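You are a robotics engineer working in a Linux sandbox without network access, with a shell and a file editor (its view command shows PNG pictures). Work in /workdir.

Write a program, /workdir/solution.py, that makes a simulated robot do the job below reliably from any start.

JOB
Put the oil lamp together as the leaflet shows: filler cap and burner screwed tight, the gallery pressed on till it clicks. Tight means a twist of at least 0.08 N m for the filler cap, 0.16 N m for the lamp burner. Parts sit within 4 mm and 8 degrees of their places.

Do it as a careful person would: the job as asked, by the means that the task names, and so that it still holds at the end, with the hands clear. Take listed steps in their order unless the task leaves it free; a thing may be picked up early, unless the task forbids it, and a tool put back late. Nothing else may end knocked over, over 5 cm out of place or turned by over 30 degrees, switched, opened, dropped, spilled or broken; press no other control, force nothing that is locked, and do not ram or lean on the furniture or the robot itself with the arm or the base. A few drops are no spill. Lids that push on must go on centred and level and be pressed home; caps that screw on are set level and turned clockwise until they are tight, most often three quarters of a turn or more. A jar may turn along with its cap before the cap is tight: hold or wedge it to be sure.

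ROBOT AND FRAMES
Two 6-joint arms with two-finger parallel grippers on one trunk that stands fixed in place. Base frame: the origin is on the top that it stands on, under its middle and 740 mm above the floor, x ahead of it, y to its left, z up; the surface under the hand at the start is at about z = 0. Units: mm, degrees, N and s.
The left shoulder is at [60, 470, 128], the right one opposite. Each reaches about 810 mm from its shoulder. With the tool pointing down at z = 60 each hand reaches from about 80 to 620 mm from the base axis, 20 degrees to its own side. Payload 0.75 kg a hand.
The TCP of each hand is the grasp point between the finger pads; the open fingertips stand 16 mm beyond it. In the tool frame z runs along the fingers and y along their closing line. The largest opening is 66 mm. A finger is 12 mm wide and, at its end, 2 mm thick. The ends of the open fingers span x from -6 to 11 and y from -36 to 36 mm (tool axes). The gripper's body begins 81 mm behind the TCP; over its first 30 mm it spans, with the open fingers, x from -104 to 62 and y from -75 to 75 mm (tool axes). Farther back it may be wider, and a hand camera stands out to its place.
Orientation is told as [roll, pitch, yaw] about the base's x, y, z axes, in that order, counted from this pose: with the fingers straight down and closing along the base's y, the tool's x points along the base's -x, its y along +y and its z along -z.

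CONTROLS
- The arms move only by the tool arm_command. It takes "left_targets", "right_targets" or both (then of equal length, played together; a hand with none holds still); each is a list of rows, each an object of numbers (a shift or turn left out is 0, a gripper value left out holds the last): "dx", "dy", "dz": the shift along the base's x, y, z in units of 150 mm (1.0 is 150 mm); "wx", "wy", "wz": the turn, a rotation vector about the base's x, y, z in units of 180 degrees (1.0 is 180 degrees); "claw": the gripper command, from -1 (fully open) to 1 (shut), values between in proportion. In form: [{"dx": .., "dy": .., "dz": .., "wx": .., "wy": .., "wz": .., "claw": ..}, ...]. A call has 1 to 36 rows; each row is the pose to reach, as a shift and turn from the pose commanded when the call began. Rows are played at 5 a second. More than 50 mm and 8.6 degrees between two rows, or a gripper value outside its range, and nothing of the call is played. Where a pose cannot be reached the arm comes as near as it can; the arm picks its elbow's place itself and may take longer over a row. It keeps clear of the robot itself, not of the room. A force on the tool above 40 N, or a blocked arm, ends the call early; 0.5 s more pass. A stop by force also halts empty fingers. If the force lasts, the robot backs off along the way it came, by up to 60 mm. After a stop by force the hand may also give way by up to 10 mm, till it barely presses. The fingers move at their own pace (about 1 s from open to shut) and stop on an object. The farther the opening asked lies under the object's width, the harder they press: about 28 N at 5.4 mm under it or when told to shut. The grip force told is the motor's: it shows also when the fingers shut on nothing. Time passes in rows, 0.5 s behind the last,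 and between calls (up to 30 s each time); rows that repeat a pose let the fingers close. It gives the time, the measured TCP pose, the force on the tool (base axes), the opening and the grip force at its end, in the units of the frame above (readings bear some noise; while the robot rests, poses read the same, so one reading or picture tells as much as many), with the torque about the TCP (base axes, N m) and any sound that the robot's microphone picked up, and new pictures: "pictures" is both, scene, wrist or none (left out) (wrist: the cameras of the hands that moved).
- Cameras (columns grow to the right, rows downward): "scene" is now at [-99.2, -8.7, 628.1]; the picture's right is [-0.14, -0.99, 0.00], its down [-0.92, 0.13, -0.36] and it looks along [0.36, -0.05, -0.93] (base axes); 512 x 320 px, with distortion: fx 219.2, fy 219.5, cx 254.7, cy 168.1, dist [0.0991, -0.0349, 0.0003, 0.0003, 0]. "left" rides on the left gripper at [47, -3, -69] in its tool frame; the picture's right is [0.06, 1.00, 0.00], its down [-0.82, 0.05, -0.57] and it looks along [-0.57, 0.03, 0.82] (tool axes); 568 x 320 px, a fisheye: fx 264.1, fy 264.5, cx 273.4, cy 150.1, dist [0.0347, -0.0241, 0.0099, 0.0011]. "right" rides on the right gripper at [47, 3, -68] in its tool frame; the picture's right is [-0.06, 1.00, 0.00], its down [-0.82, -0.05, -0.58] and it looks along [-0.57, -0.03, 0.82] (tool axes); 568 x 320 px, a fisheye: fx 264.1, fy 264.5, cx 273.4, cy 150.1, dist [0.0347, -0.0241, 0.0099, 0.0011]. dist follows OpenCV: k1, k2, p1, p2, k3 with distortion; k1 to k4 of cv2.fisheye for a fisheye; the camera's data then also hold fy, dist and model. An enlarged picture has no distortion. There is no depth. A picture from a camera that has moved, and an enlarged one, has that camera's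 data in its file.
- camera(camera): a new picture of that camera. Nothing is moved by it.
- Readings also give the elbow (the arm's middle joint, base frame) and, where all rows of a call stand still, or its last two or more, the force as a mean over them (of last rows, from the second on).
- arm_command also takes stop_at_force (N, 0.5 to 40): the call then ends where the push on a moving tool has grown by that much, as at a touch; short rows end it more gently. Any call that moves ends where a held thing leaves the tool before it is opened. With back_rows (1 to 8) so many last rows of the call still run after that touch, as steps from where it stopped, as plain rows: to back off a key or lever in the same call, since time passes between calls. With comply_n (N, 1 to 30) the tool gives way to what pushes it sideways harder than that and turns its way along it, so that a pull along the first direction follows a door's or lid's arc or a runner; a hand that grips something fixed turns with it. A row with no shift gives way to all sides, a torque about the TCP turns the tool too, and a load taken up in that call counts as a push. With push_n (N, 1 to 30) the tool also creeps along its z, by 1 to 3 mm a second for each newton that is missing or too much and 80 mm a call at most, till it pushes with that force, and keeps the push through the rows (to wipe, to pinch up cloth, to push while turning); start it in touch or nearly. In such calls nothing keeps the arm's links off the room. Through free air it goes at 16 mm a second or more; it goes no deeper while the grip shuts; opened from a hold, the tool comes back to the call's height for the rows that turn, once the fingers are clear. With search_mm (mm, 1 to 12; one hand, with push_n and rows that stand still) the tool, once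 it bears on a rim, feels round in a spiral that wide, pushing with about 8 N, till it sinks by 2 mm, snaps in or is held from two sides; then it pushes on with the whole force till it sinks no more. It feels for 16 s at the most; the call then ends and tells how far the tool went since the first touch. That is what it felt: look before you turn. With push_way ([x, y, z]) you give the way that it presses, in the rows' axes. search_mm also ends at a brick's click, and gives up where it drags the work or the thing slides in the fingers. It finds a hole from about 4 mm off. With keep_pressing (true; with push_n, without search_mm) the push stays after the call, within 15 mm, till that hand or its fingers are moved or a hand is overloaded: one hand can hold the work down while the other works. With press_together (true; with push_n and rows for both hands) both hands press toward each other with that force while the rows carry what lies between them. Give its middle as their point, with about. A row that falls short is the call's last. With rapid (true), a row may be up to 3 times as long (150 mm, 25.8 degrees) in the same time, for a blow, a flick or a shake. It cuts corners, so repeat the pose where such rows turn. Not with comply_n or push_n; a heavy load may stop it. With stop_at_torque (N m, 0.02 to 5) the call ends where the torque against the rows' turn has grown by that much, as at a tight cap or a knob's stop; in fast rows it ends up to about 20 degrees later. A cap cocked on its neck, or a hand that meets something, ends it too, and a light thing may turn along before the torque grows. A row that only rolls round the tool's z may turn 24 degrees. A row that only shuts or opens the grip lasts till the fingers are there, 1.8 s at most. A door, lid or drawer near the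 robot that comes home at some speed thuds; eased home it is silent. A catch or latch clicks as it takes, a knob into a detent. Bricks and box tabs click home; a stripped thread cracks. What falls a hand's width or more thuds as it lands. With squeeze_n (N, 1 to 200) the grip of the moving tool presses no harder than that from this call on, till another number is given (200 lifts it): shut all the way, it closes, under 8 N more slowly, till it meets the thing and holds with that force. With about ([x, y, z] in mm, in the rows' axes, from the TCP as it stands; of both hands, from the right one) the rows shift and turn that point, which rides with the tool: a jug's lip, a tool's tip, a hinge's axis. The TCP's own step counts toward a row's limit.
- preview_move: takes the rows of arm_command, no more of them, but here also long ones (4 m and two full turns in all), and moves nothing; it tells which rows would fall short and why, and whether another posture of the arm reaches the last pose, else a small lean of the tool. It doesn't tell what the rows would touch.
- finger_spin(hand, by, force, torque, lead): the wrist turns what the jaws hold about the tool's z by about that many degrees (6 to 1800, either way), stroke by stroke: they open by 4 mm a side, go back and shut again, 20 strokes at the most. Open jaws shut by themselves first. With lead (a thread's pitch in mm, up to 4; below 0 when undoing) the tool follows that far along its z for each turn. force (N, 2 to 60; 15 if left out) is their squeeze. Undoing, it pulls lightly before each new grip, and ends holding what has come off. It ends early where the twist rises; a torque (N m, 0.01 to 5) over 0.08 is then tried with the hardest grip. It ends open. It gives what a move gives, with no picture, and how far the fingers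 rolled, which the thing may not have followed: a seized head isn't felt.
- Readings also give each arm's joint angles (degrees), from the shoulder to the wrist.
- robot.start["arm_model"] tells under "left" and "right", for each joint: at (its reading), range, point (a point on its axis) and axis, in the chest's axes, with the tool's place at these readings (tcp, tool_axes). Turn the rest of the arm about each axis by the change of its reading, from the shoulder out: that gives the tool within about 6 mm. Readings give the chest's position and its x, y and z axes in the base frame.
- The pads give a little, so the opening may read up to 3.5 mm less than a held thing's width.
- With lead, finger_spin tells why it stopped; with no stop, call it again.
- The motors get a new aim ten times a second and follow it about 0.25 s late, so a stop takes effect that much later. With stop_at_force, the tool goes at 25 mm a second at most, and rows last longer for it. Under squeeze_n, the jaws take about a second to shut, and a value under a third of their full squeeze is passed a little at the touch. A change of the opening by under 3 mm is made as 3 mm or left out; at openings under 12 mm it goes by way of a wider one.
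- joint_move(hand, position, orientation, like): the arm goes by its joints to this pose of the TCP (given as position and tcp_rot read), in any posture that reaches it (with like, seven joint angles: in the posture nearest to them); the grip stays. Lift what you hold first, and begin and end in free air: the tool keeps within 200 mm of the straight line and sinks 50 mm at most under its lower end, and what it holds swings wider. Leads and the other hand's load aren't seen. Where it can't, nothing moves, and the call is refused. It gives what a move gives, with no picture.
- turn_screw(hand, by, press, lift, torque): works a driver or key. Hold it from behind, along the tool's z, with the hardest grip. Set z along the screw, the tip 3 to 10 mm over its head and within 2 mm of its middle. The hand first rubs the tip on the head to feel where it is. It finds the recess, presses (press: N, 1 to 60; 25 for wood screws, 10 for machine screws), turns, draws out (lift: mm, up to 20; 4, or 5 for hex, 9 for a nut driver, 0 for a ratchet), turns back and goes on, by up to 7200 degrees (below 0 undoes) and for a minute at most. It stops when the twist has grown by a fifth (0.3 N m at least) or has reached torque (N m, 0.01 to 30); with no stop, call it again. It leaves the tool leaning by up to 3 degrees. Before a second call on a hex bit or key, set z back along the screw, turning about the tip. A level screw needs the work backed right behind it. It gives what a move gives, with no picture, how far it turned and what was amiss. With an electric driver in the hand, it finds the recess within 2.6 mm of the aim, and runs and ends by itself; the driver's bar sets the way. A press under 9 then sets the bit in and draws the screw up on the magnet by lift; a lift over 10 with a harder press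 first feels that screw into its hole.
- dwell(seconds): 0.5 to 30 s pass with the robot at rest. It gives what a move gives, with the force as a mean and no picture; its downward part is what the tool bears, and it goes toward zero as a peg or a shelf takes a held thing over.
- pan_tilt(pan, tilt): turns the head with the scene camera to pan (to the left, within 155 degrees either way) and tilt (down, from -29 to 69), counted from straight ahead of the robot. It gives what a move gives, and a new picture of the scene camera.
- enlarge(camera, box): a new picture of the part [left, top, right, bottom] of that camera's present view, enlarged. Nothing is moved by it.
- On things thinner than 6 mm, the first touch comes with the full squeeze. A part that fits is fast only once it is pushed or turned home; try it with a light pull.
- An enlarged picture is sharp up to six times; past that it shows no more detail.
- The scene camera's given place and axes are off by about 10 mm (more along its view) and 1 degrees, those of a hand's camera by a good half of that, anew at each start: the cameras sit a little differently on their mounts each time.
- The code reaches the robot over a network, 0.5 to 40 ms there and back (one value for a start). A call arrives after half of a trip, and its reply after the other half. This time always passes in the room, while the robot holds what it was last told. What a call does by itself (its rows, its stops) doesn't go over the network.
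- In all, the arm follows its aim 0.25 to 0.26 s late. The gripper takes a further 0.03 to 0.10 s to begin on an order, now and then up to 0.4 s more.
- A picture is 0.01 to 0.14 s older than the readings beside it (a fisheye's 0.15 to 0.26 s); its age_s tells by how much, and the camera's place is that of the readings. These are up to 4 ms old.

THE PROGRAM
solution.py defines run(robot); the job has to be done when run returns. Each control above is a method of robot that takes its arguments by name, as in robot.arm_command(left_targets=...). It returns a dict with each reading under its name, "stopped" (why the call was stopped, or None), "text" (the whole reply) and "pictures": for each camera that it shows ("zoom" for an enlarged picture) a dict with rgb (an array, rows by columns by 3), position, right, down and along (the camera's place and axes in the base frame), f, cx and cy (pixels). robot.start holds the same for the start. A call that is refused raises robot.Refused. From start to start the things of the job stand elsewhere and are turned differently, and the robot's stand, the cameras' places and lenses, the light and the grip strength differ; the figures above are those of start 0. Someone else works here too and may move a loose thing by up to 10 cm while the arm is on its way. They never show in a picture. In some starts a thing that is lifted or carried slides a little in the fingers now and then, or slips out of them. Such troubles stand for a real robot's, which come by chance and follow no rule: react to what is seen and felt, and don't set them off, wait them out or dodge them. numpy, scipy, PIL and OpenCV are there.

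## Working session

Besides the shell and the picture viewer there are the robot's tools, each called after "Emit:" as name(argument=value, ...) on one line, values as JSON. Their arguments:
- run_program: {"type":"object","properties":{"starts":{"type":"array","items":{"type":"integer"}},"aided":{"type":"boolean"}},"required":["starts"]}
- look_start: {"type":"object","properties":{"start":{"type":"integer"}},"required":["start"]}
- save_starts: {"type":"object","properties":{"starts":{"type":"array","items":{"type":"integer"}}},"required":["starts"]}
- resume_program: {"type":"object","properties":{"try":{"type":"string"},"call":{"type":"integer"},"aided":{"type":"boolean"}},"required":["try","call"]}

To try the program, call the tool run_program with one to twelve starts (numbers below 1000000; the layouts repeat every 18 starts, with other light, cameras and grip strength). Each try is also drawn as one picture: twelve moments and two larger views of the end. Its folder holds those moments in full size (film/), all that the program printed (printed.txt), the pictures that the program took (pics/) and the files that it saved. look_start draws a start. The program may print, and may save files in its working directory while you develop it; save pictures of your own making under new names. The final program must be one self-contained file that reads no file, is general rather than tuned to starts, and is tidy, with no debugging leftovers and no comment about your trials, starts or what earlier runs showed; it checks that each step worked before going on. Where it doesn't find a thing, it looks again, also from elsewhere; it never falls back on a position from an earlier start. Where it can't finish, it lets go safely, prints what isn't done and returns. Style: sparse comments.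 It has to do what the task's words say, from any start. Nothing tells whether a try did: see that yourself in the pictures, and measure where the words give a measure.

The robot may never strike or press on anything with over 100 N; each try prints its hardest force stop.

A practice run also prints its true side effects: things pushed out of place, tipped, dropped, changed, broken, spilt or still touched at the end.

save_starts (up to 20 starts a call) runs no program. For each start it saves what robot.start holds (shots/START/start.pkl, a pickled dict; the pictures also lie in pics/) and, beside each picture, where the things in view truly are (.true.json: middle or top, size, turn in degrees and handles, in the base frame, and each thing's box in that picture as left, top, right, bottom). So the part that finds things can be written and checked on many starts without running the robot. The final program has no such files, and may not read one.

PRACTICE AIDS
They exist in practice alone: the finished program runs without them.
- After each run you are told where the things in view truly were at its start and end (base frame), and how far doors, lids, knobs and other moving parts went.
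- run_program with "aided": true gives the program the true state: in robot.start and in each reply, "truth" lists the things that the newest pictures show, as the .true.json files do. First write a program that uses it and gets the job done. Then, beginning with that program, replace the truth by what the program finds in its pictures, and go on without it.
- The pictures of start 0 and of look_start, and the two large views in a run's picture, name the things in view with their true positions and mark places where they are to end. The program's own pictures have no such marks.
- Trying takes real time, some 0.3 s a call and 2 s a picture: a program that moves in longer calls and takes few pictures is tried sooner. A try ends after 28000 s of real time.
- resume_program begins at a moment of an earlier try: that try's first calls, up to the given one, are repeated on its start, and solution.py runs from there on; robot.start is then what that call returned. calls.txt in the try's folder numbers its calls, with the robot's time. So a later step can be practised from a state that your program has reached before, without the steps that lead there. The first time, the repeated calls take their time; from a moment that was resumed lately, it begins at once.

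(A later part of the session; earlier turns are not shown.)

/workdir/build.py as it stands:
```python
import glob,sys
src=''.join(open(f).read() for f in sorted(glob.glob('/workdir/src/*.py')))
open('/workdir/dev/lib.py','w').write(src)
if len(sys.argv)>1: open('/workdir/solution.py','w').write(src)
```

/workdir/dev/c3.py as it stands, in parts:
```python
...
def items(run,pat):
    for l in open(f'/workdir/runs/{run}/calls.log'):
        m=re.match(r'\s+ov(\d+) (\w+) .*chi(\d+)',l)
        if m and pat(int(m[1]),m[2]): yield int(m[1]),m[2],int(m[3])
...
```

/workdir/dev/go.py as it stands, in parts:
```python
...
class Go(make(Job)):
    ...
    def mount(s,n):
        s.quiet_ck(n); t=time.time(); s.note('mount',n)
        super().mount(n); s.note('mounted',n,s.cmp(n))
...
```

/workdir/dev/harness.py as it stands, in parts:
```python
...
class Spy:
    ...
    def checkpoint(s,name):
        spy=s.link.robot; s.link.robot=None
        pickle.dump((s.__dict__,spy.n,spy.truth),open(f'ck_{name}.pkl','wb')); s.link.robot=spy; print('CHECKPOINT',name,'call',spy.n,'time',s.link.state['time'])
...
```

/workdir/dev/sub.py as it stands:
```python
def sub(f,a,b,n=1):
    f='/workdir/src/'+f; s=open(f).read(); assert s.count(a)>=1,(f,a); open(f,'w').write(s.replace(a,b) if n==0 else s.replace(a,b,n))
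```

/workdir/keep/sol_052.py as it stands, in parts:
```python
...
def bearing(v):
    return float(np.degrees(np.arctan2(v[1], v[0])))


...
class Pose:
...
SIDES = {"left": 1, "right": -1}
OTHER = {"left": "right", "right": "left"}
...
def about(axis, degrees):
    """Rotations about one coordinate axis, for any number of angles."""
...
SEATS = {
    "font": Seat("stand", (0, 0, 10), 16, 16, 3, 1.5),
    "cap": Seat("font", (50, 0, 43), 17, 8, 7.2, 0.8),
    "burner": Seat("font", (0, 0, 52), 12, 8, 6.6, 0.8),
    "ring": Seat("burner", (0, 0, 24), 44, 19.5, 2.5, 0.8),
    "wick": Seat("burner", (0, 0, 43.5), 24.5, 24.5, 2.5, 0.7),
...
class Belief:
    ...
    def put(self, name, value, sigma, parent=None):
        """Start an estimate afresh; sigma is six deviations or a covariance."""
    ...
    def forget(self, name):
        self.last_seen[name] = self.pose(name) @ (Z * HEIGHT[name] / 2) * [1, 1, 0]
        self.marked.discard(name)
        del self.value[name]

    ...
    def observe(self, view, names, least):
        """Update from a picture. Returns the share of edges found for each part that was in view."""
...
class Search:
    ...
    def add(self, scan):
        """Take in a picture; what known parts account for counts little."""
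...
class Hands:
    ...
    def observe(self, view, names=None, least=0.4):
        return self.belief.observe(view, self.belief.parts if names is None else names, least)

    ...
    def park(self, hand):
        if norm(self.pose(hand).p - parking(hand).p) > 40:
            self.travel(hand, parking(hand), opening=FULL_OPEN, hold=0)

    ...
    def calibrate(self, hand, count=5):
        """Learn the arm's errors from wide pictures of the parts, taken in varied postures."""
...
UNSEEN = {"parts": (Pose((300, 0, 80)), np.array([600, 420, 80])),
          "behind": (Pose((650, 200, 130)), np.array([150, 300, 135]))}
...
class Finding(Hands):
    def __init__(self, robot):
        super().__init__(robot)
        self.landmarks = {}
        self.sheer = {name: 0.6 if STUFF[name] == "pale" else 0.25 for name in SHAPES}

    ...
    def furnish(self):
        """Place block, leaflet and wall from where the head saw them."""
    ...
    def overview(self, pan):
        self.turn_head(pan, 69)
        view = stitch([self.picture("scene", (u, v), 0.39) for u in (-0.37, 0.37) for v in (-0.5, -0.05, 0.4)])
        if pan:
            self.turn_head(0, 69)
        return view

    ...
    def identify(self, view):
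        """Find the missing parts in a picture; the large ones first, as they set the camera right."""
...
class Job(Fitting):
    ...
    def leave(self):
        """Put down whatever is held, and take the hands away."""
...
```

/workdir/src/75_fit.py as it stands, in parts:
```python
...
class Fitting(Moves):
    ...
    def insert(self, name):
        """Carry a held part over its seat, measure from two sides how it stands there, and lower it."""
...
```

View /workdir/pics/a.png

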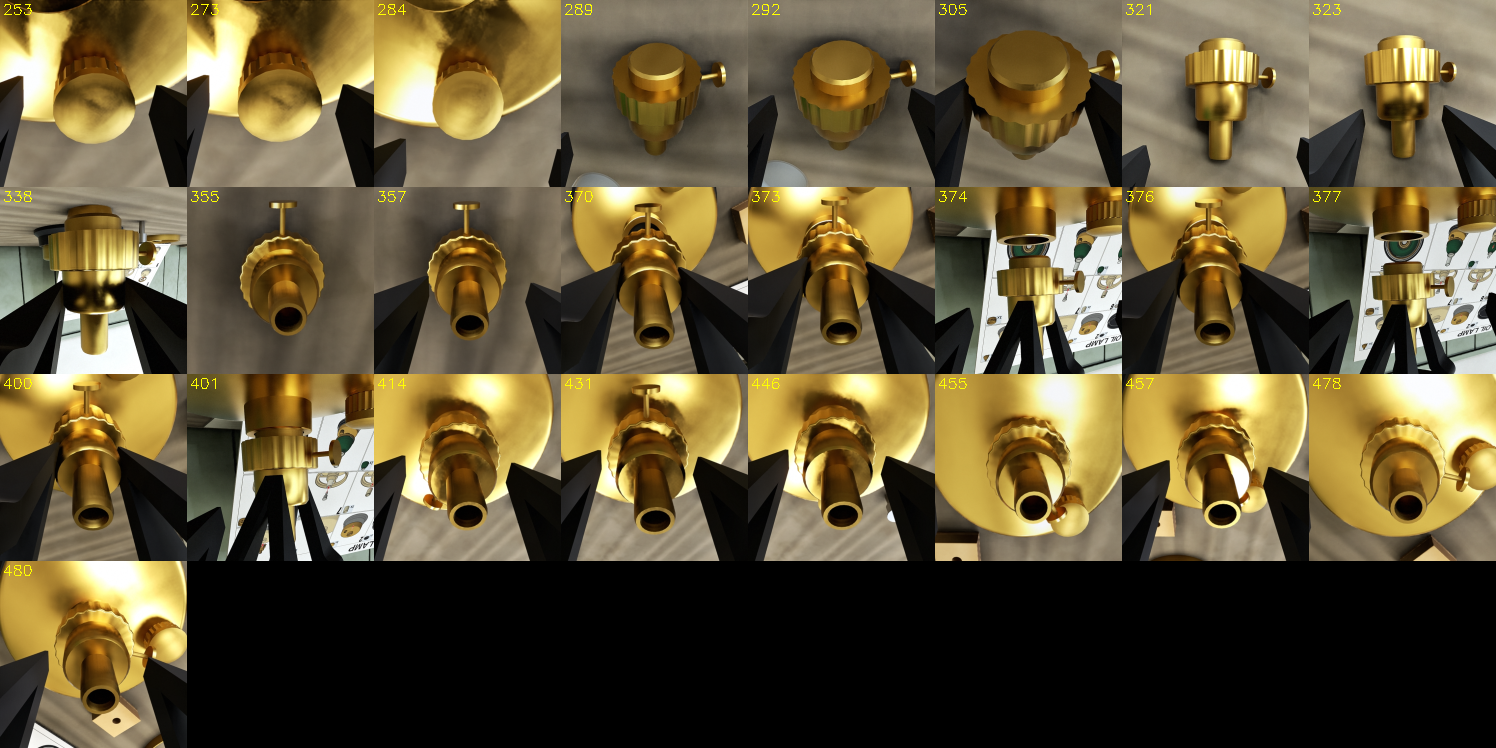

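```bash
cd /workdir && cat src/75_fit.py
```

```text
# ---------------------------------------------------------------- fitting and screwing

Screw = namedtuple("Screw", "twist press")
SCREWS = {"cap": Screw(0.08, 3), "burner": Screw(0.16, 12)}
WRIST_DRAG = 0.05
FINGERTIP = np.array([3.5, 0, 14.5])


class Fitting(Moves):
    def liking(self, name):
        """What else speaks for a plan: room to turn a screw, or a filler that is easy to get at."""
        def winding(plan):
            return min(SIDES[plan.hand] * self.joints(plan.hand, plan.target @ plan.grip)[5], 0) / 100

        def filler(plan):
            at = plan.target @ np.array(SEATS["cap"].at)
            return -min(max(self.span(hand, at), 460) / 30 + detour[hand] for hand in SIDES)

        if name == "font":
            detour = {hand: 2 * (self.reach(hand, "cap", self.pose("cap"), (0,)) == -np.inf) for hand in SIDES}
            return filler
        return winding if name in SCREWS else indifferent

    def fetch(self, name):
        """Pick a part up so that it can go on its seat."""
        tilts, rise = (0,) if name in SCREWS else GRIPS[name].tilts, SEATS[name].clear + 20
        for _ in range(5):
            self.refresh()
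            now = tilts
            if self.lying(name) or self.inverted(name):
                now = () if self.inverted(name) or name in SCREWS or name in MARKS else RAISING_TILTS[::-1]
            elif name in MARKS:
                self.mark(name)
            plan = self.choose(name, [self.seat(name)], rise, now, self.liking(name))
            if plan is not None:
                return self.take(name, plan)
            self.relay(name, tilts, rise)
        raise Trouble(f"no way to take the {name}")

    def look_at_joint(self, camera, name):
        """Enlarge the place where a part meets its seat. Returns the share of the part's edges found."""
        B, part, seat = self.belief, self.pose(name), self.seat(name)
        radius = 30 if name == "ring" else RADIUS[name]
        rim = np.array([radius * heading(a) for a in range(0, 360, 30)])
        points = np.vstack([part @ rim, part @ (rim + Z * min(HEIGHT[name], 60)), seat @ (rim - Z * 5)])
        B.doubt("stand", [0.3, 0.3, 0, 0, 0, 0])
        if B.on_lamp("font"):
            B.doubt("font", [0.3, 0.3, 0, 0, 0, 0.3])
        view, names = self.picture_of(camera, points, 14), [n for n in B.parts if n == name or B.on_lamp(n)]
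        if B.holder(name):
            return self.look_at_held(view, name, names, self.shoves(name))
        return self.observe_anew(view, names, self.shoves(name)).get(name, 0)

    def watch(self, hand, name):
        """Bring the free hand to see the joint from the side that the working hand's camera judges worst."""
        other, point = OTHER[hand], self.seat(name) @ (Z * (SEATS[name].entry + 8))
        ray = unit((point - self.eye(hand).p) * [1, 1, 0])
        return self.viewpoint(other, point, 140 + RADIUS[name], lambda s: s[:, 2] + np.abs(np.cross(s, ray)[:, 2]))

    def insert(self, name):
        """Carry a held part over its seat, measure from two sides how it stands there, and lower it."""
        hand, seat = self.belief.parent[name], SEATS[name]
        self.carry(name, spun(self.seat(name)), seat.clear + 20, self.liking(name))
        self.look_at_joint(hand, name)
        cameras = (hand, OTHER[hand]) if self.watch(hand, name) else (hand,)

        def measure():
            self.check_grip(hand, name)
            if max([self.look_at_joint(camera, name) for camera in cameras]) < 0.4:
                raise Trouble(f"cannot make out the {name} in the fingers")

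        if seat.clear > seat.entry:
            self.approach(hand, self.over(name, self.seat(name), seat.clear), -Z, 12)
            measure()
        aside = np.zeros(3)
        for _ in range(4):
            self.approach(hand, self.over(name, self.seat(name), seat.entry).shifted(aside), -Z, 12)
            measure()
            self.creep(hand, self.over(name, self.seat(name), -3).shifted(aside), -Z, self.belief.value[name].p)
            measure()
            miss = self.pose(name).p - self.seat(name).p
            if self.gap(name, self.seat(name))[1] <= seat.rest:
                return
            # It has caught on a rim: aim a little the other way, and after that round about.
            aside = seat.play * unit(about(2, 120) @ aside if aside.any() else -miss * [1, 1, 0])
            self.arms[hand].settle()
            self.glide(hand, self.pose(hand).shifted(Z * max(5, seat.entry + 12 - miss[2])), 6)
        raise Trouble(f"the {name} caught on the way down")

    def release(self, hand, name):
        """Let go of a part that sits on its seat."""
        B, seat = self.belief, SEATS[name]
        local = self.pose(seat.on).inv @ self.pose(name)
        self.let_go(hand)
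        at = local.p if name == "cap" else np.r_[seat.at[:2], local.p[2]]
        B.put(name, Pose(at, swing(local.axis, Z) @ local.R), [0.2, 0.2, 1, 0.3, 0.3, 1], seat.on)
        B.follow_cap()

    def twist(self, hand):
        return -float(self.arms[hand].reading("torque") @ self.arms[hand].pose.axis)

    def roll_room(self, hand, name):
        """How far the wrist is free to roll clockwise, and back."""
        arm = self.arms[hand]
        room = []
        for way in (-arm.side, arm.side):
            q = arm.q + np.arange(5, 350, 5.0)[:, None] * way * np.eye(6)[5]
            free = (np.abs(q[:, 5]) < 167) & (
                self.room.clearance(hand, q, loose_opening(name), skip=[name], tips=False) > 3)
            room.append(5.0 * np.argmin(free))
        return room

    def regrip(self, hand, name):
        """Open, roll back, and take the part again on its axis."""
        arm = self.arms[hand]
        self.release(hand, name)
        self.park(OTHER[hand])
        back = self.roll_room(hand, name)[1]
        for _ in range(2 if back else 0):
            arm.roll(-back / 2, 20)
        grip = grip_pose(name, bearing(-(self.pose(name).inv @ self.pose(hand)).R[:, 0]), 0)
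        for _ in range(3):
            self.approach(hand, self.pose(name) @ grip, -Z, 8)
            if self.look_at_joint(hand, name) < 0.35:
                self.lose(name, f"the {name} is not on its thread")
            goal = self.pose(name) @ grip
            self.creep(hand, goal, -Z)
            miss = self.pose(hand).inv @ goal.p
            if -1.5 < miss[0] < 2.5 and miss[2] > -3.5:
                break
        self.close_on(hand, name)

    def press(self, hand, force):
        arm, step = self.arms[hand], 0.5
        for _ in range(10):
            arm.send([np.r_[-Z * step, 0, 0, 0]] * 5)
            missing = force - arm.reading("wrist_force")[2]
            if missing < 1:
                return
            step = np.clip(missing / 1.5, 1, 5)

    def stroke(self, hand, name):
        """Turn the held part clockwise as far as the wrist goes. Returns whether its twist rose."""
        arm, span = self.arms[hand], self.roll_room(hand, name)[0] - 25
        for _ in range(2 if span > 0 else 0):
            self.press(hand, SCREWS[name].press)
            stopped = arm.roll(span / 2, 8, stop_at_torque=0.12)
            self.check_grip(hand, name)
            if stopped:
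                return "torque" in stopped
        return False

    def tighten(self, hand, name, extra):
        """Turn on in small plain steps, since a stop lets the wrist spring back. Returns the twist borne."""
        arm, screw, most = self.arms[hand], SCREWS[name], 0.0
        self.press(hand, screw.press + extra)
        start = arm.pose.p
        for _ in range(5):
            arm.roll(5, 2.5)
            self.link.call("dwell", seconds=0.5)
            self.check_grip(hand, name)
            most = max(most, self.twist(hand) - WRIST_DRAG)
            if most > screw.twist + 0.07 or norm((arm.pose.p - start)[:2]) > 2.5 or arm.opening < self.width - 0.5:
                break
            if arm.reading("wrist_force")[2] < screw.press + extra - 3:
                self.press(hand, screw.press + extra)
        print(f"The {name} bore a twist of {most:.2f} N m.")
        return most

    def screw(self, name):
        """Screw a part on, till it has borne its twist in two grips running. Returns the hand."""
        B = self.belief
        if not B.holder(name):
            self.grasp(name, self.handiest(name, self.grips(name, self.pose(name), 0), self.liking(name)))
        hand, firm, weak = B.parent[name], 0, 0
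        self.arms[hand].load = 0.0
        if name == "burner":
            B.ignored.add("cap")
            B.marked.discard("font")
        try:
            if angle(self.pose(hand).axis, -Z) > 3 or norm(B.value[name].p[:2]) > 2.5:
                self.regrip(hand, name)
            self.fast.add(name)
            for _ in range(16):
                if firm or self.stroke(hand, name):
                    bore = self.tighten(hand, name, min(2 * weak, 6)) > SCREWS[name].twist + (0.04 if weak < 3 else 0.01)
                    firm, weak = (firm + 1, weak) if bore else (0, weak + 1)
                if firm == 2:
                    return hand
                self.regrip(hand, name)
            raise Trouble(f"the {name} does not get tight")
        finally:
            if B.holder(name):
                self.release(hand, name)

    def snap(self, name):
        """Press the gallery down by its inner shoulder with both fingertips, till it clicks. Returns the hand."""
        shoulder = Z * SEATS["chimney"].at[2]
        grips = [Pose(shoulder - R @ FINGERTIP, R) for yaw in YAWS for tilt in (0, 12) for R in [tool_axes(yaw, tilt)]]
        plan = self.handiest(name, grips, lambda plan: -angle(plan.grip.axis, -Z) / 15)
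        hand, arm = plan.hand, self.arms[plan.hand]
        goal = self.reach_for(name, plan, 27.5, 34)
        if self.creep(hand, goal.shifted(-3 * Z), -Z, FINGERTIP) > 7:
            raise Trouble(f"the fingertips caught on the way into the {name}")
        for _ in range(16):
            if "snap" in self.link.heard or arm.reading("wrist_force")[2] > 36 or arm.send([np.r_[-3 * Z, 0, 0, 0]]):
                break
        arm.settle()
        return hand
```

```bash
cd /workdir && sed -n 400,500p runs/055_start3015/calls.txt | awk '{printf "%s %s %s | ", $1,$2,$4}' ; echo; grep -l "missed the burner" runs/0{49,50,51,53}_*/printed.txt; cat dev/log.py
```

```text
400 552.1 arm_command | 401 554.7 arm_command | 402 554.7 enlarge | 403 555.6 arm_command | 404 556.4 arm_command | 405 557.9 arm_command | 406 558.6 arm_command | 407 560.2 arm_command | 408 562.9 arm_command | 409 563.7 arm_command | 410 566.1 arm_command | 411 566.1 enlarge | 412 569.0 arm_command | 413 569.1 enlarge | 414 570.0 arm_command | 415 570.7 arm_command | 416 571.5 arm_command | 417 572.2 arm_command | 418 573.0 arm_command | 419 573.7 arm_command | 420 574.5 arm_command | 421 575.2 arm_command | 422 576.0 arm_command | 423 576.7 arm_command | 424 577.4 arm_command | 425 578.2 arm_command | 426 578.9 arm_command | 427 580.5 arm_command | 428 581.2 arm_command | 429 582.3 arm_command | 430 585.0 arm_command | 431 585.8 arm_command | 432 589.0 arm_command | 433 589.0 enlarge | 434 592.0 arm_command | 435 592.0 enlarge | 436 593.0 arm_command | 437 593.8 arm_command | 438 594.5 arm_command | 439 595.3 arm_command | 440 596.0 arm_command | 441 596.8 arm_command | 442 597.5 arm_command | 443 598.2 arm_command | 444 599.0 arm_command | 445 599.9 arm_command | 446 601.5 arm_command | 447 603.0 arm_command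 | 448 604.6 arm_command | 449 609.7 arm_command | 450 611.3 arm_command | 451 612.8 arm_command | 452 614.4 arm_command | 453 618.7 arm_command | 454 619.7 arm_command | 455 621.8 arm_command | 456 624.0 arm_command | 457 626.5 arm_command | 458 626.6 enlarge | 459 627.5 arm_command | 460 628.3 arm_command | 461 629.0 arm_command | 462 629.8 arm_command | 463 630.5 arm_command | 464 631.5 arm_command | 465 633.0 arm_command | 466 634.6 arm_command | 467 636.1 arm_command | 468 637.7 arm_command | 469 643.4 arm_command | 470 645.0 arm_command | 471 646.5 arm_command | 472 651.0 arm_command | 473 652.0 arm_command | 474 654.4 arm_command | 475 656.5 arm_command | 476 658.6 arm_command | 477 658.7 enlarge | 478 659.6 arm_command | 479 660.5 arm_command | 480 662.1 arm_command | 481 663.6 arm_command | 482 665.2 arm_command | 483 666.7 arm_command | 484 668.2 arm_command | 485 669.8 arm_command | 486 671.3 arm_command | 487 678.1 arm_command | 488 679.6 arm_command | 489 681.2 arm_command | 490 682.7 arm_command | 491 683.6 arm_command | 492 684.7 dwell | 493 686.2 arm_command | 494 687.8 arm_command | 495 688.7 arm_command | 496 689.8 dwell | 497 690.7 arm_command | 498 692.1 arm_command | 499 693.4 arm_command | 500 696.0 arm_command | 
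runs/049_start144/printed.txt
runs/049_start150/printed.txt
runs/050_start184/printed.txt
import sys,re,numpy as np
from scipy.spatial.transform import Rotation
run,lo,hi=sys.argv[1],int(sys.argv[2]),int(sys.argv[3]); n=0; flt=sys.argv[4] if len(sys.argv)>4 else ''
for l in open(f'/workdir/runs/{run}/calls.log'):
    m=re.match(r'(\d+) ',l)
    if m: n=int(m[1])
    if lo<=n<=hi:
        l=l.rstrip().replace("arm_command {'left_targets': ",'L').replace("arm_command {'right_targets': ",'R').replace(', ',',').replace('[]','').replace("'",'').replace('; the commanded pose is now the measured one','')
        if 'enlarge' in l: continue
        if re.search(flt,l): print(l[:230])
```

```bash
cd /workdir && for r in 049_start144 049_start150 050_start184; do echo == $r; cat runs/$r/printed.txt | head -5; n=$(grep -o '~\[[0-9]*\] the fingers missed the burner' runs/$r/printed.txt | head -1 | grep -o '[0-9]\+'); python3 dev/log.py $r $((n-12)) $((n+1)) | cut -c1-200; done
```

```text
== 049_start144
c0.15 c0.16 b0.26 ~[420] the fingers missed the burner.
b0.32 b0.32 ~[857] the chimney caught on the way down.
The lamp is put together.
total 1197s, robot 1229.9, calls 949
408 L2} 613.4 [238.8,-11.7,102.7] [3.0,-3.6,-120.7] F [1.0,-5.3,15.7] T [0.56,0.39,0.32] o 30.2 33.3 
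409 dwell {seconds: 0.5} [l F14.5 T0.28,r F-0.5 T0.04]
410 L2} 615.4 [239.6,-12.8,104.2] [3.6,-4.2,-120.5] F [4.5,-11.1,-0.7] T [0.1,0.02,-0.03] o 45.4 0.1 
411 L6} 617.1 [239.6,-12.5,115.6] [-3.7,-3.1,-13.0] F [-1.5,8.3,-3.0] T [-0.19,-0.01,0.02] o 45.4 0.0 
412 L6} 618.9 [238.0,-12.9,121.8] [0.3,4.6,94.0] F [-2.2,3.4,0.3] T [0.23,0.05,-0.01] o 45.4 0.1 
413 L8} 621.0 [242.3,-10.7,127.0] [0.9,0.8,94.6] F [1.6,-1.6,3.5] T [0.18,0.13,-0.03] o 45.4 0.0 
   ov76 left f706 fon100 bur83
# joint burner left [ 0.3 -0.9  0.1] truth [236.0,-7.0,96.0] t0 [62.0,130.0] est [246.3  -5.4  95.5]
415 L1} 622.2 [240.4,-10.3,118.7] [0.9,0.6,94.6] F [3.4,-5.7,3.6] T [0.22,0.12,-0.04] o 45.4 0.0 
416 L1} 622.9 [239.5,-8.2,110.5] [1.0,0.2,94.4] F [4.2,-9.8,1.7] T [0.21,0.07,0.03] o 45.4 0.0 
417 L1} 623.7 [238.0,-9.1,107.4] [0.8,0.4,94.2] F [4.3,-9.5,2.2] T [0.22,0.14,0.01] o 45.4 0.2 
418 L1} 624.4 [238.1,-8.5,100.5] [0.6,0.4,94.2] F [4.8,-12.3,1.6] T [0.2,0.07,-0.01] o 45.4 0.0 
419 L1} 625.1 [238.0,-8.7,99.9] [0.6,0.5,94.2] F [3.7,-9.7,1.2] T [0.02,0.05,-0.04] o 45.4 0.1 
420 L2,squeeze_n: 200} 626.6 [238.7,-8.4,99.8] [0.6,0.5,94.2] F [3.4,-6.1,1.8] T [0.23,0.19,-0.01] o 41.7 33.7 
# recover 76 Traceback (most recent call last): |   File "/workdir/dev/lib.py",line 2458,in persist |     return step() |   File "/workdir/dev/lib.py",line 2471,in step |     self.attempt(name,holds) 
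421 L1} 627.3 [238.7,-8.4,99.8] [0.6,0.5,94.2] F [3.8,-5.2,1.4] T [0.2,0.16,-0.01] o 41.7 33.1 
== 049_start150
c0.17 c0.19 b0.24 ~[460] the fingers missed the burner.
b0.23 b0.30 ~[536] stopped in row 7 (left hand): the held thing left the tool.
The lamp is put together.
total 1154s, robot 1197.2, calls 939
448 dwell {seconds: 0.5} [l F13.0 T0.3,r F-0.2 T-0.02]
449 L2} 640.3 [363.2,44.3,105.0] [-3.6,-1.8,-9.6] F [0.0,-1.3,-4.1] T [-0.15,-0.18,-0.04] o 45.0 0.2 
450 L3} 641.4 [364.3,45.3,108.6] [-3.5,1.0,50.3] F [-1.4,3.4,-5.5] T [-0.17,-0.02,0.01] o 45.0 0.1 
451 L3} 642.7 [365.1,44.5,120.9] [-1.3,3.3,110.8] F [-6.0,8.2,-3.2] T [-0.13,-0.14,-0.04] o 45.0 0.0 
452 L8} 644.8 [364.4,44.3,127.3] [-0.6,0.7,111.7] F [0.3,-0.2,2.0] T [0.2,0.05,-0.03] o 45.0 0.1 
   ov83 left f709 fon86 bur85
# joint burner left [ 0.2 -0.5  0.2] truth [357.0,48.0,96.0] t0 [62.0,130.0] est [359.2  52.8  95.7]
454 L1} 645.9 [362.3,43.6,121.3] [-0.1,0.7,111.8] F [4.5,-5.3,4.0] T [0.24,0.04,0.0] o 45.0 0.0 
455 L1} 646.6 [360.3,43.7,117.9] [0.4,0.5,111.3] F [3.7,-6.5,3.0] T [0.23,0.04,-0.02] o 45.0 0.0 
456 L1} 647.4 [361.4,45.1,112.5] [0.7,0.6,111.3] F [5.8,-7.7,3.1] T [0.19,0.06,0.04] o 45.0 0.1 
457 L1} 648.1 [360.8,45.2,107.4] [0.7,0.5,110.9] F [5.8,-8.6,2.6] T [0.16,0.08,0.01] o 45.0 0.1 
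458 L1} 648.8 [360.9,45.9,101.2] [0.9,0.8,110.9] F [7.9,-12.3,0.6] T [0.16,0.16,0.02] o 45.0 0.2 
459 L1} 649.5 [360.6,46.3,99.4] [0.8,0.7,110.9] F [4.7,-4.7,-0.1] T [-0.05,-0.01,-0.02] o 45.1 0.4 
460 L2,squeeze_n: 200} 650.9 [360.9,46.6,99.3] [0.7,0.7,111.0] F [4.5,-5.0,0.3] T [0.07,0.16,0.0] o 41.8 32.9 
# recover 83 Traceback (most recent call last): |   File "/workdir/dev/lib.py",line 2458,in persist |     return step() |   File "/workdir/dev/lib.py",line 2471,in step |     self.attempt(name,holds) 
461 L1} 651.6 [360.8,46.6,99.3] [0.7,0.7,111.0] F [4.0,-3.0,-0.3] T [0.06,0.12,-0.02] o 41.8 32.7 
== 050_start184
~[90] the cap is not where it was.
c0.19 c0.24 ~[395] the fingers missed the burner.
b0.30 b0.32 The lamp is put together.
total 1085s, robot 1067.2, calls 833
383 R5} 541.9 [312.8,-6.8,108.5] [0.0,-2.3,73.9] F [6.8,11.3,9.6] T [-0.31,-0.08,0.06] o 30.1 30.1 
384 R5} 543.4 [312.8,-6.8,108.5] [0.0,-2.3,73.9] F [4.7,9.7,9.2] T [-0.3,-0.04,0.02] o 30.1 30.0 
385 R5} 544.9 [312.8,-6.8,108.5] [0.0,-2.4,73.9] F [5.6,11.1,11.5] T [-0.37,0.02,0.08] o 30.1 30.3 
386 R20,stop_at_torque: 0.12} 549.4 [312.5,-8.2,107.9] [1.4,1.4,-78.7] F [-3.8,-4.7,1.0] T [0.29,-0.37,0.05] o 30.1 30.0 
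387 R2} 550.3 [313.1,-8.3,106.8] [1.7,1.3,-78.8] F [5.4,9.5,2.2] T [-0.18,0.15,-0.01] o 45.0 0.0 
388 R8} 552.5 [312.7,-8.9,103.2] [-0.4,-2.0,73.4] F [4.1,7.5,0.2] T [-0.04,0.02,-0.01] o 45.0 0.0 
389 R8} 554.6 [314.2,-10.6,107.9] [-0.3,1.6,-134.4] F [-0.5,0.3,-0.1] T [-0.12,0.14,-0.03] o 45.0 0.0 
390 R10} 557.1 [311.0,-7.2,115.7] [-0.4,0.8,-134.1] F [-0.1,1.8,3.3] T [-0.18,0.05,0.0] o 45.0 0.0 
   ov83 right f595 fon98 bur83
   ov84 right f595 fon99 bur82
# joint burner right [0.2 0.3 0.2] truth [315.0,-17.0,97.0] t0 [63.0,131.0] est [315.2 -10.6  96.4]
392 R1} 558.2 [311.5,-7.0,113.9] [-0.4,0.8,-134.2] F [1.3,3.8,3.9] T [-0.22,0.04,0.04] o 45.0 0.1 
393 R1} 559.0 [311.3,-7.3,111.3] [-0.4,0.8,-134.3] F [1.6,4.2,4.0] T [-0.2,0.04,0.05] o 45.0 0.0 
394 R1} 559.8 [311.1,-8.2,103.0] [-0.4,0.7,-134.6] F [2.7,5.9,3.0] T [-0.15,0.14,0.02] o 45.0 0.1 
395 R2,squeeze_n: 200} 561.2 [311.4,-7.9,103.2] [-0.4,0.8,-134.6] F [0.4,0.1,0.5] T [-0.02,0.11,-0.02] o 41.9 30.1 
# recover 84 Traceback (most recent call last): |   File "/workdir/dev/lib.py",line 2474,in persist |     return step() |   File "/workdir/dev/lib.py",line 2487,in step |     self.attempt(name,holds) 
396 L1} 561.9 [204.3,460.6,275.4] [1.2,-0.9,6.7] F [0.1,-0.7,-3.3] T [-0.02,-0.21,0.02] o 66.0 0.0 
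```

```bash
cd /workdir && cat dev/sub.py && cat src/60_hands.py && sed -n 1,140p src/40_belief.py
```

```text
def sub(f,a,b,n=1):
    f='/workdir/src/'+f; s=open(f).read(); assert s.count(a)>=1,(f,a); open(f,'w').write(s.replace(a,b) if n==0 else s.replace(a,b,n))


# ---------------------------------------------------------------- looking and moving

# How far things may have moved, the parts that would show it, the share of their edges that rules it out,
# and where they would have gone, if that is known.
Shift = namedtuple("Shift", "doubts shown_by below to", defaults=[0.85, {}])


def tool_axes(yaw, tilt=0.0):
    """Fingers down, leaning away from the hand's camera by tilt."""
    return about(2, yaw) @ about(1, -np.asarray(tilt, float)) @ DOWN


def raw_pixels(lens, points):
    """Pixels in a camera's own picture of points in its frame."""
    r = np.maximum(np.hypot(points[..., 0], points[..., 1]), 1e-9)
    k = lens["dist"]
    if lens["model"] == "fisheye":
        t = np.arctan2(r, points[..., 2])
        bent = t * (1 + k[0] * t ** 2 + k[1] * t ** 4 + k[2] * t ** 6 + k[3] * t ** 8)
    else:
        t = np.minimum(r / np.maximum(points[..., 2], 1e-3), 1.7)
        bent = t * (1 + k[0] * t ** 2 + k[1] * t ** 4)
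    return points[..., :2] * (bent / r)[..., None] * [lens["f"], lens["fy"]] + [lens["cx"], lens["cy"]]


class Hands:
    def __init__(self, robot):
        self.link = Link(robot)
        self.lens = dict(robot.start["pictures"])
        self.head = camera_pose(self.lens["scene"])
        self.arms = {name: Arm(self.link, name) for name in SIDES}
        self.belief = Belief(self.link, self.arms)
        self.room = Room(self.belief)

    def pose(self, name):
        for hand, arm in self.arms.items():
            self.belief.follow(hand, arm.q)
        return self.belief.pose(name)

    def eye(self, camera):
        self.pose("left")
        return self.belief.eye(camera, self.head)

    def turn_head(self, pan, tilt):
        reply = self.link.call("pan_tilt", pan=float(pan), tilt=float(np.clip(tilt, -25, 69)))
        self.head = camera_pose(reply["pictures"]["scene"])

    def picture(self, camera, centre, half):
        """An enlarged picture round centre, both in units of the distance along the view."""
        lens = self.lens[camera]
        size = np.array(lens["rgb"].shape[1::-1])
        half = max(half, (42 if camera == "scene" else 46) / lens["f"])
        left, mid, right = raw_pixels(lens, np.array([[centre[0] + s * half, centre[1], 1.0] for s in (-1, 0, 1)]))
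        tall = 0.3 * (right[0] - left[0]) if camera == "scene" else 5
        low = np.clip([left[0], mid[1] - tall], 0, size - 10)
        high = np.clip([right[0], mid[1] + tall], low + 10, size)
        zoom = self.link.call("enlarge", camera=camera, box=[float(x) for x in (*low, *high)])["pictures"]["zoom"]
        return View(camera, zoom["rgb"], camera_pose(zoom), zoom["f"], np.array([zoom["cx"], zoom["cy"]]))

    def picture_of(self, camera, points, border=12.0):
        Q = self.eye(camera).inv @ np.asarray(points, float)
        Q[:, 2] = np.maximum(Q[:, 2], 20)
        flat = np.clip(Q[:, :2] / Q[:, 2:], [-1.3, -1.6], 1.3)
        centre = (flat.min(0) + flat.max(0)) / 2
        if camera in SIDES:
            centre[1] = max(centre[1], -0.6)
        extent = np.abs(flat - centre).max(0) + border / Q[:, 2].mean()
        return self.picture(camera, centre, max(extent[0], extent[1] * (1.6 if camera == "scene" else 1)))

    def look(self, camera, *names, border=12.0):
        """Enlarge these parts, update from all that shows, and return the shares of edges found."""
        points = np.vstack([self.pose(name) @ part_balls(name)[:, :3] for name in names])
        return self.observe(self.picture_of(camera, points, border))

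    def survey(self, hand):
        return self.observe(self.picture(hand, (0.0, -0.25), 1.05))

    def observe(self, view, names=None, least=0.4):
        return self.belief.observe(view, self.belief.parts if names is None else names, least)

    def observe_anew(self, view, names, shifts):
        """Update from a picture; where things fit poorly, see whether one of these shifts explains it."""
        B = self.belief
        prior = dict(B.value), B.P.copy()
        shares = self.observe(view, names)
        for shift in shifts:
            shown = [name for name in shift.shown_by if name in shares]
            fit = np.mean([shares[name] for name in shown] or 1)
            if fit < shift.below:
                after, (B.value, B.P) = (B.value, B.P), (prior[0] | shift.to, prior[1].copy())
                for name, sigma in shift.doubts.items():
                    B.doubt(name, sigma)
                widened = dict(B.value), B.P.copy()
                wider = self.observe(view, names)
                if np.mean([wider.get(name, 0) for name in shown]) > max(0.5, fit + 0.1) \
                        and sum(wider.values()) > sum(shares.values()):
                    shares, prior = wider, widened
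                else:
                    B.value, B.P = after
        B.follow_cap()
        return shares

    def shoves(self, name):
        """How work on a part may have turned the font in its stand, or pushed the lamp."""
        B = self.belief
        lamp = [n for n in B.parts if B.on_lamp(n)]
        doubts = {"stand": [10, 10, 0, 0, 0, 0]} | ({"font": [0, 0, 0, 0, 0, 10]} if "cap" in lamp else {})
        turn = [Shift({"cap": [12, 12, 0, 0, 0, 0]}, ["cap"])] if name == "cap" and name in lamp else []
        return [Shift(doubts, lamp, 0.65)] + turn

    def carried(self, hand):
        B = self.belief
        return [(name, B.value[name]) for name in B.parts if B.parent[name] == hand]

    def joints(self, hand, pose):
        return self.belief.joints(hand, pose.p, pose.R)

    def play(self, hand, path, **options):
        stopped = self.arms[hand].play(path, **options)
        if stopped:
            raise Trouble(stopped)

    def travel(self, hand, goal, opening=None, hold=3):
        """Go round everything to a pose, or to joint readings."""
        arm = self.arms[hand]
        q = self.joints(hand, goal) if isinstance(goal, Pose) else goal
        carried = self.carried(hand)
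        path = None if slack(q) <= 0 else self.room.route(hand, arm.q, q, max(arm.opening, opening or 0), carried)
        if path is None:
            raise Trouble(f"no clear way for the {hand} arm")
        self.play(hand, arm.paced(path, 26 if carried else 42), hold=hold, opening=opening)

    def straight(self, hand, goal, start=None):
        start = start or self.pose(hand)
        d = start.offset_to(goal)
        poses = [start.nudged(d * t) for t in np.linspace(0, 1, 13)[1:]]
        path = self.belief.joints(hand, np.array([p.p for p in poses]), np.array([p.R for p in poses]))
        if slack(path).min() < -1:
            raise Trouble(f"out of the {hand} arm's reach")
        return path

    def glide(self, hand, goal, speed=10.0, **options):
        self.play(hand, self.arms[hand].paced(self.straight(hand, goal), speed), **options)

    def creep(self, hand, goal, line, point=(0, 0, 0), push=5.0):
        """Feed the tool along a line in small steps, steering a point of it. Returns how far it stayed short."""
        arm, stalled, before, forces = self.arms[hand], 0, np.inf, []
        while True:
            tool = self.pose(hand)
            miss = goal @ point - tool @ point
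            ahead = miss @ line
            force = -arm.reading("wrist_force") @ line
            if before - ahead > 0.4:
                stalled, forces = 0, forces + [force]
            else:
                stalled += 9 if force > np.median(forces) + push else 1
            if ahead < 0.8 or stalled >= 18 or force > np.median(forces) + push + 10:
                return ahead
            gain = 0.4 if stalled else 1.0
            turn = 0.4 * gain * tool.offset_to(goal)[3:].clip(-1, 1)
            shift = 0.6 * gain * (miss - ahead * line).clip(-2, 2) + line * (2.0 if ahead > 3 else 1.5)
            if arm.send([np.r_[shift - np.cross(np.radians(turn), tool.R @ point), turn]]):
                raise Trouble(f"the {hand} hand met something")
            before = ahead

    def approach(self, hand, goal, line, run_up, **options):
        """Come up to a pose along a line, with the play of the joints taken up first."""
        start = goal.shifted(-line * run_up)
        sideways = unit(np.cross(Z, start.p - self.arms[hand].shoulder))
        arm = self.arms[hand]
        first = start.shifted(sideways * 4 - line * 10)
        path = np.vstack([self.straight(hand, first), self.straight(hand, start.shifted(sideways), first)])
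        self.play(hand, arm.paced(path, 6), **options)

    def park(self, hand):
        if norm(self.pose(hand).p - parking(hand).p) > 40:
            self.travel(hand, parking(hand), opening=FULL_OPEN, hold=0)

    def park_both(self):
        first, second = sorted(SIDES, key=lambda hand: -self.pose(hand).p[2])
        try:
            self.park(first)
        except Trouble:
            self.park(second)
            self.park(first)
        self.park(second)

    def find_fingers(self, hand):
        """Learn how a hand's camera sits, from the fingers in its picture. Returns the share of their edges found."""
        view, mount = self.picture(hand, (0.0, 0.0), 0.8), self.belief.mount[hand]
        P, T, _, _ = finger_edges(self.arms[hand].opening).edges(mount.p, 4.0)
        shifts = np.mgrid[-20:20:1.5, -15:15:1.5, -33:33:1.5].reshape(3, -1).T
        inward = np.sign(P) * Y - Z
        u, ahead, dark, light = (view.pixels((points - mount.p - shifts[:, None]) @ mount.R)
                                 for points in (P, P + 0.1 * T, P + inward, P - inward))
        contrast = ramp(sample(view.layers[..., 0], light) - sample(view.layers[..., 0], dark), 0, 50)
        score = (view.alignment(u, unit(ahead - u)[..., ::-1] * [1, -1], 3.0) + 2 * contrast).mean(1)
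        self.belief.put(hand + " eye", mount.shifted(shifts[score.argmax()]), [2, 2, 3, 0.6, 0.6, 0.6])
        return self.observe(view, [hand]).get(hand, 0)

    def calibrate(self, hand, count=5):
        """Learn the arm's errors from wide pictures of the parts, taken in varied postures."""
        B, arm = self.belief, self.arms[hand]
        for yaw, least in ((0, 0.9), (-60, 0.88), (-120, 0.85), (60, 0.8)):
            if yaw:
                self.travel(hand, Pose(parking(hand).p, tool_axes(arm.side * yaw)), FULL_OPEN)
            if self.find_fingers(hand) > least:
                break
        else:
            raise Trouble(f"the {hand} hand's camera does not make out its fingers")
        rng = np.random.default_rng(1)
        places = np.array([B.pose(name).p for name in B.parts])
        worth = np.array([RADIUS[name] ** 0.5 for name in B.parts])
        n = 1500
        p = np.c_[rng.uniform(60, 480, n), arm.side * rng.uniform(-40, 400, n), rng.uniform(130, 260, n)]
        R = tool_axes(rng.uniform(-180, 180, n), rng.choice([0, 0, -25, 25], n))
        q = B.joints(hand, p, R)
        eye = B.value[hand + " eye"]
        Q = (places - (p + R @ eye.p)[:, None]) @ (R @ eye.R)
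        u, v = Q[..., 0] / Q[..., 2], Q[..., 1] / Q[..., 2]
        seen = (Q[..., 2] > 0) & (np.abs(u) < 0.85) & (v > -1.1) & ((v < -0.3) | ((np.abs(u) < 0.25) & (v < 0.5)))
        merit = np.log(1e-3 + (seen * worth / np.linalg.norm(Q, axis=2).clip(250)).sum(1))
        usable = (slack(q) > 8) & (seen.sum(1) >= 3)
        usable[usable] = self.room.clearance(hand, q[usable], FULL_OPEN) > 45
        q, merit, low, done = q[usable], merit[usable], p[usable, 2] < 200, []
        for _ in range(min(len(q), 3 * count)):
            novelty = np.min([np.linalg.norm((q - d) / [25, 25, 30, 25, 30, 70], axis=1) for d in done or [q * 0]], 0)
            wary = len(done) < 2 or len(B.parts) < len(SHAPES)
            i = np.argmax(merit + 0.6 * novelty.clip(0, 3) * bool(done) - np.abs(q - arm.q).max(1) / 250 - 50 * low * wary)
            merit[i] = -np.inf
            path = self.room.route(hand, arm.q, q[i], FULL_OPEN, margin=40)
            if path is not None:
                self.play(hand, arm.paced(path), hold=3)
                if sum(share > 0.5 for share in self.survey(hand).values()) >= 2:
                    done.append(q[i])
            if len(done) == count:
                return
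        if len(done) < 3:
            raise Trouble(f"the {hand} hand's camera does not make out the parts")

    def viewpoint(self, hand, point, distance, liking):
        """Bring a hand's camera to look at a point, from the direction liked best."""
        B, arm = self.belief, self.arms[hand]
        yaw, tilt, far, pitch = (g.ravel() for g in np.meshgrid(np.arange(-180, 180, 15.0), (-20, 0, 20, 35, 50, 65),
                                                                (1, 1.3, 1.7), (-0.3, -0.6)))
        R, eye = tool_axes(yaw, tilt), B.value[hand + " eye"]
        sight = np.einsum("nij,nj->ni", R @ eye.R, unit(np.c_[0 * pitch, pitch, 1 + 0 * pitch]))
        q = B.joints(hand, point - sight * (distance * far)[:, None] - R @ eye.p, R)
        merit = liking(sight) - 0.7 * far - np.abs(q - arm.q).max(1) / 400
        usable = (slack(q) > 6) & (merit > -9)
        usable[usable] = self.room.clearance(hand, q[usable], FULL_OPEN) > 25
        for i in np.flatnonzero(usable)[np.argsort(-merit[usable])][:25]:
            path = self.room.route(hand, arm.q, q[i], FULL_OPEN, margin=25)
            if path is not None:
                self.play(hand, arm.paced(path), hold=3, opening=FULL_OPEN)
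                return True
        return False


# ---------------------------------------------------------------- what is where

PLAY = np.array([0.04, 0.06, 0.06, 0.12, 0.12, 0.15])


def twist_columns(points, axes):
    return np.c_[np.cross(points, axes), axes].T * np.pi / 180


def spread(pose, pivot, shifts, turns):
    """Covariance of a pose that may shift, and turn about a pivot, by these deviations."""
    G = np.eye(6)
    G[:3, 3:] = np.radians(np.cross(np.eye(3), pose.p - pivot).T)
    return G @ np.diag(np.square(np.r_[shifts, turns])) @ G.T


class Belief:
    """A Kalman filter over the errors of arms and cameras and the poses of the parts, fed by picture edges."""

    def __init__(self, link, arms):
        self.arms = arms
        self.value, self.parent, self.slot = {}, {}, {}
        self.P = np.zeros((0, 0))
        self.mount, self.posture, self.last_seen = {}, {}, {}
        self.marked, self.ignored = set(), set()
        self.put("head", Pose(), [10, 10, 20, 1.2, 1.2, 1.2])
        for name, arm in arms.items():
            self.mount[name] = arm.pose.inv @ camera_pose(link.robot.start["pictures"][name])
            self.posture[name] = arm.q
            self.put(name + " base", Pose(arm.shoulder), [10, 5, 3, 0.3, 0.3, 0.1])
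            self.put(name + " joints", np.zeros(6), [0.5, 0.6, 0.6, 2, 2.5, 3])
            self.put(name + " play", np.zeros(6), PLAY)
            self.put(name + " eye", self.mount[name], [5, 5, 10, 0.6, 0.6, 0.6])
        self.rng = np.random.default_rng(0)

    def put(self, name, value, sigma, parent=None):
        """Start an estimate afresh; sigma is six deviations or a covariance."""
        if name not in self.slot:
            self.slot[name] = slice(len(self.P), len(self.P) + 6)
            self.P = np.pad(self.P, (0, 6))
        s = self.slot[name]
        self.P[s, :] = self.P[:, s] = 0
        self.P[s, s] = np.diag(np.square(sigma)) if np.ndim(sigma) == 1 else sigma
        self.value[name], self.parent[name] = value, parent

    def doubt(self, name, sigma):
        s = self.slot[name]
        self.P[s, s] += np.diag(np.square(sigma)) if np.ndim(sigma) == 1 else sigma

    def forget(self, name):
        self.last_seen[name] = self.pose(name) @ (Z * HEIGHT[name] / 2) * [1, 1, 0]
        self.marked.discard(name)
        del self.value[name]

    @property
    def parts(self):
        return [name for name in SHAPES if name in self.value]

    def holder(self, name):
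        while name is not None and name not in self.arms:
            name = self.parent[name]
        return name

    def on_lamp(self, name):
        return name == "stand" or (self.parent.get(name) in SHAPES and self.on_lamp(self.parent[name]))

    def error(self, hand):
        return self.value[hand + " joints"] + self.value[hand + " play"]

    def pose(self, name):
        """Pose of a part or of a hand's tool in the base frame."""
        if name in self.arms:
            return self.value[name + " base"] @ forward(SIDES[name], self.posture[name] + self.error(name))
        parent = self.parent[name]
        return self.value[name] if parent is None else self.pose(parent) @ self.value[name]

    def joints(self, hand, p, R):
        """The readings at which a tool truly has these poses."""
        base = self.value[hand + " base"].inv
        return inverse(SIDES[hand], base @ p, base.R @ R) - self.error(hand)

    def follow(self, hand, q):
        """Take new joint readings; the play in the joints changes as they turn."""
        kept = np.exp(-np.abs(q - self.posture[hand]).max() / 25)
        s = self.slot[hand + " play"]
        self.value[hand + " play"] = self.value[hand + " play"] * kept
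        self.P[s, :] *= kept
        self.P[:, s] *= kept
        self.doubt(hand + " play", PLAY * np.sqrt(1 - kept ** 2))
        self.posture[hand] = q

    def follow_cap(self):
        """The font turns in its stand as the cap comes tight: keep its filler under the cap."""
        if "cap" in self.value and self.on_lamp("cap"):
            cap = self.value["cap"]
            at, turn = np.r_[SEATS["cap"].at[:2], cap.p[2]], bearing(cap.p)
            if norm(cap.p - at) > 0.8:
                self.value["font"] = self.value["font"] @ Pose(R=about(2, turn))
                self.doubt("font", [0, 0, 0, 0, 0, 0.5 + abs(turn) / 3])
                self.put("cap", Pose(at, cap.R), [0.2, 0.2, 1, 0.3, 0.3, 1], "font")

    def eye(self, camera, given=None):
        return given @ self.value["head"] if camera == "scene" else self.pose(camera) @ self.value[camera + " eye"]

    def block_twists(self, name, frame):
        G = np.zeros((6, len(self.P)))
        origin = frame @ self.value[name].p
        G[:, self.slot[name]] = np.c_[np.r_[frame.R, np.zeros((3, 3))], twist_columns(origin, frame.R.T)]
        return G

    def twists(self, name):
        """How a part or tool moves in the base frame with each number of the state."""
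        if name in self.arms:
            base = self.value[name + " base"]
            _, _, points, axes = links(SIDES[name], self.posture[name] + self.error(name))
            G = self.block_twists(name + " base", Pose())
            for block in (" joints", " play"):
                G[:, self.slot[name + block]] = twist_columns(base @ points, axes @ base.R.T)
            return G
        parent = self.parent[name]
        if parent is None:
            return self.block_twists(name, Pose())
        return self.twists(parent) + self.block_twists(name, self.pose(parent))

    def eye_twists(self, view):
        if view.camera == "scene":
            return self.block_twists("head", view.given)
        return self.twists(view.camera) + self.block_twists(view.camera + " eye", self.pose(view.camera))

    def apply(self, values, step):
        self.value = {name: v.nudged(step[self.slot[name]]) if isinstance(v, Pose) else v + step[self.slot[name]]
                      for name, v in values.items()}

    def hidden(self, points, eye, own):
        hidden = np.zeros(len(points), bool)
        for name in self.parts:
            pose = self.pose(name)
            middle = pose @ (Z * HEIGHT[name] / 2)
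```

```bash
cd /workdir && python3 - <<'E'
import sys; sys.path.insert(0,'dev')
from sub import sub
sub('75_fit.py',"miss[2] > -3.5:","miss[2] > -2.5:")
E
cat > dev/flip.py <<'E'
from go import *
def boot(robot,mounted):
    spy=Spy(robot); pics={}; st=dict(robot.start)
    spy.pan_tilt(pan=0.,tilt=69.)
    for c in ('scene','left','right'):
        r=spy.camera(camera=c); pics.update(r['pictures']); st.update({k:v for k,v in r.items() if k!='pictures'})
    st['pictures']=pics; spy.start=st
    J=Go(spy); J.aided=True; B=J.belief; T=spy.truth
    print({n:(t['centre'],t['tilt']) for n,t in T.items()})
    B.put('stand',Pose(np.r_[T['stand']['centre'][:2],0]),[1,1,.01,.01,.01,.01])
    for n in mounted:
        yaw=bearing(np.array(T['cap']['centre'])-T['stand']['centre']) if n=='font' else 0
        B.put(n,Pose(SEATS[n].at,about(2,yaw)),[.3,.3,.3,.2,.2,2],SEATS[n].on)
    J.fast|={'cap','burner'}; B.ignored.add('cap')
    for n in ('gallery','chimney','shade'):
        B.put(n,Pose(np.r_[T[n]['centre'][:2],0]),[1,1,.01,.01,.01,.01])
    J.room.furniture=UNSEEN
    v=J.overview(0); J.observe(v); J.identify(v)
    if 'spreader' in B.value: B.forget('spreader')
    print('landmarks',list(J.landmarks))
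    for h in SIDES:
        J.park(OTHER[h]); J.calibrate(h); J.furnish()
    B.last_seen['spreader']=np.r_[T['spreader']['centre'][:2],0]
    return J
def flip(robot):
    J=boot(robot,['font','cap','burner','ring','wick']); J.checkpoint('flip')
    t=time.time()
    try:
        J.mount('spreader'); print('mounted')
    finally:
        J.leave(); print(time.time()-t)
E
cat > solution.py <<'E'
import sys; sys.path.insert(0,'/workdir/dev')
from flip import *
def run(robot): flip(robot)
E
python3 build.py
```

```text
(no output)
```

Emit:
resume_program(try="055_start3003", call=491, aided=true)

```text
start 3003: the program ran to its end; ended at 871 s after 148 calls; force stops 0; side effects: none; picture: runs/056_start3003/film.png
truly, at the start (base frame, mm): iron lamp stand middle [175.0, 4.0, 13.0], turned -79.0 degrees; brass lamp font middle [145.0, 247.0, 30.0], turned -91.0 degrees; shade ring middle [308.0, 262.0, 6.0], turned -91.0 degrees; round wick middle [342.0, 54.0, 13.0], turned 119.0 degrees; flame spreader middle [245.0, -170.0, 16.0], turned -65.0 degrees; glass chimney middle [453.0, 28.0, 75.0], turned -69.0 degrees; green lamp shade middle [344.0, -288.0, 44.0], turned 65.0 degrees; filler cap middle [-22.0, -92.0, 8.0], turned 74.0 degrees; lamp burner middle [143.0, -246.0, 14.0], turned -142.0 degrees; chimney gallery middle [409.0, -106.0, 14.0], turned 102.0 degrees; drilled block middle [333.0, 130.0, 10.0], turned -90.0 degrees; oil lamp leaflet middle [501.0, 321.0, 133.0], turned -91.0 degrees
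truly, at the end (base frame, mm): iron lamp stand middle [176.0, 9.0, 13.0], turned -79.0 degrees; brass lamp font middle [176.0, 10.0, 40.0], turned -59.0 degrees; shade ring middle [176.0, 9.0, 92.0], turned -172.0 degrees; round wick middle [175.0, 10.0, 119.0], turned 98.0 degrees; flame spreader middle [176.0, 10.0, 128.0], turned -126.0 degrees; glass chimney middle [453.0, 28.0, 75.0], turned -69.0 degrees; green lamp shade middle [344.0, -288.0, 44.0], turned 65.0 degrees; filler cap middle [202.0, -33.0, 62.0], turned -44.0 degrees; lamp burner middle [174.0, 3.0, 96.0], turned -20.0 degrees; chimney gallery middle [409.0, -106.0, 14.0], turned 102.0 degrees; oil lamp leaflet middle [501.0, 321.0, 133.0], turned -91.0 degrees; drilled block middle [333.0, 130.0, 10.0], turned -90.0 degrees
{'stand': ([176.0, 9.0, 13.0], 0), 'font': ([176.0, 10.0, 40.0], 0), 'ring': ([175.0, 9.0, 92.0], 0), 'wick': ([175.0, 9.0, 119.0], 0), 'spreader': ([328.0, -177.0, 16.0], 180), 'chimney': ([453.0, 28.0, 75.0], 0), 'shade': ([344.0, -288.0, 44.0], 0), 'cap': ([202.0, -33.0, 62.0], 0), 'burner': ([174.0, 3.0, 96.0], 0), 'gallery': ([409.0, -106.0, 14.0], 0), 'leaflet': ([501.0, 321.0, 133.0], 0), 'block': ([333.0, 130.0, 10.0], 0)}
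landmarks ['leaflet', 'block']
CHECKPOINT flip call 36 time 731.1
mounted
117.95212650299072
```

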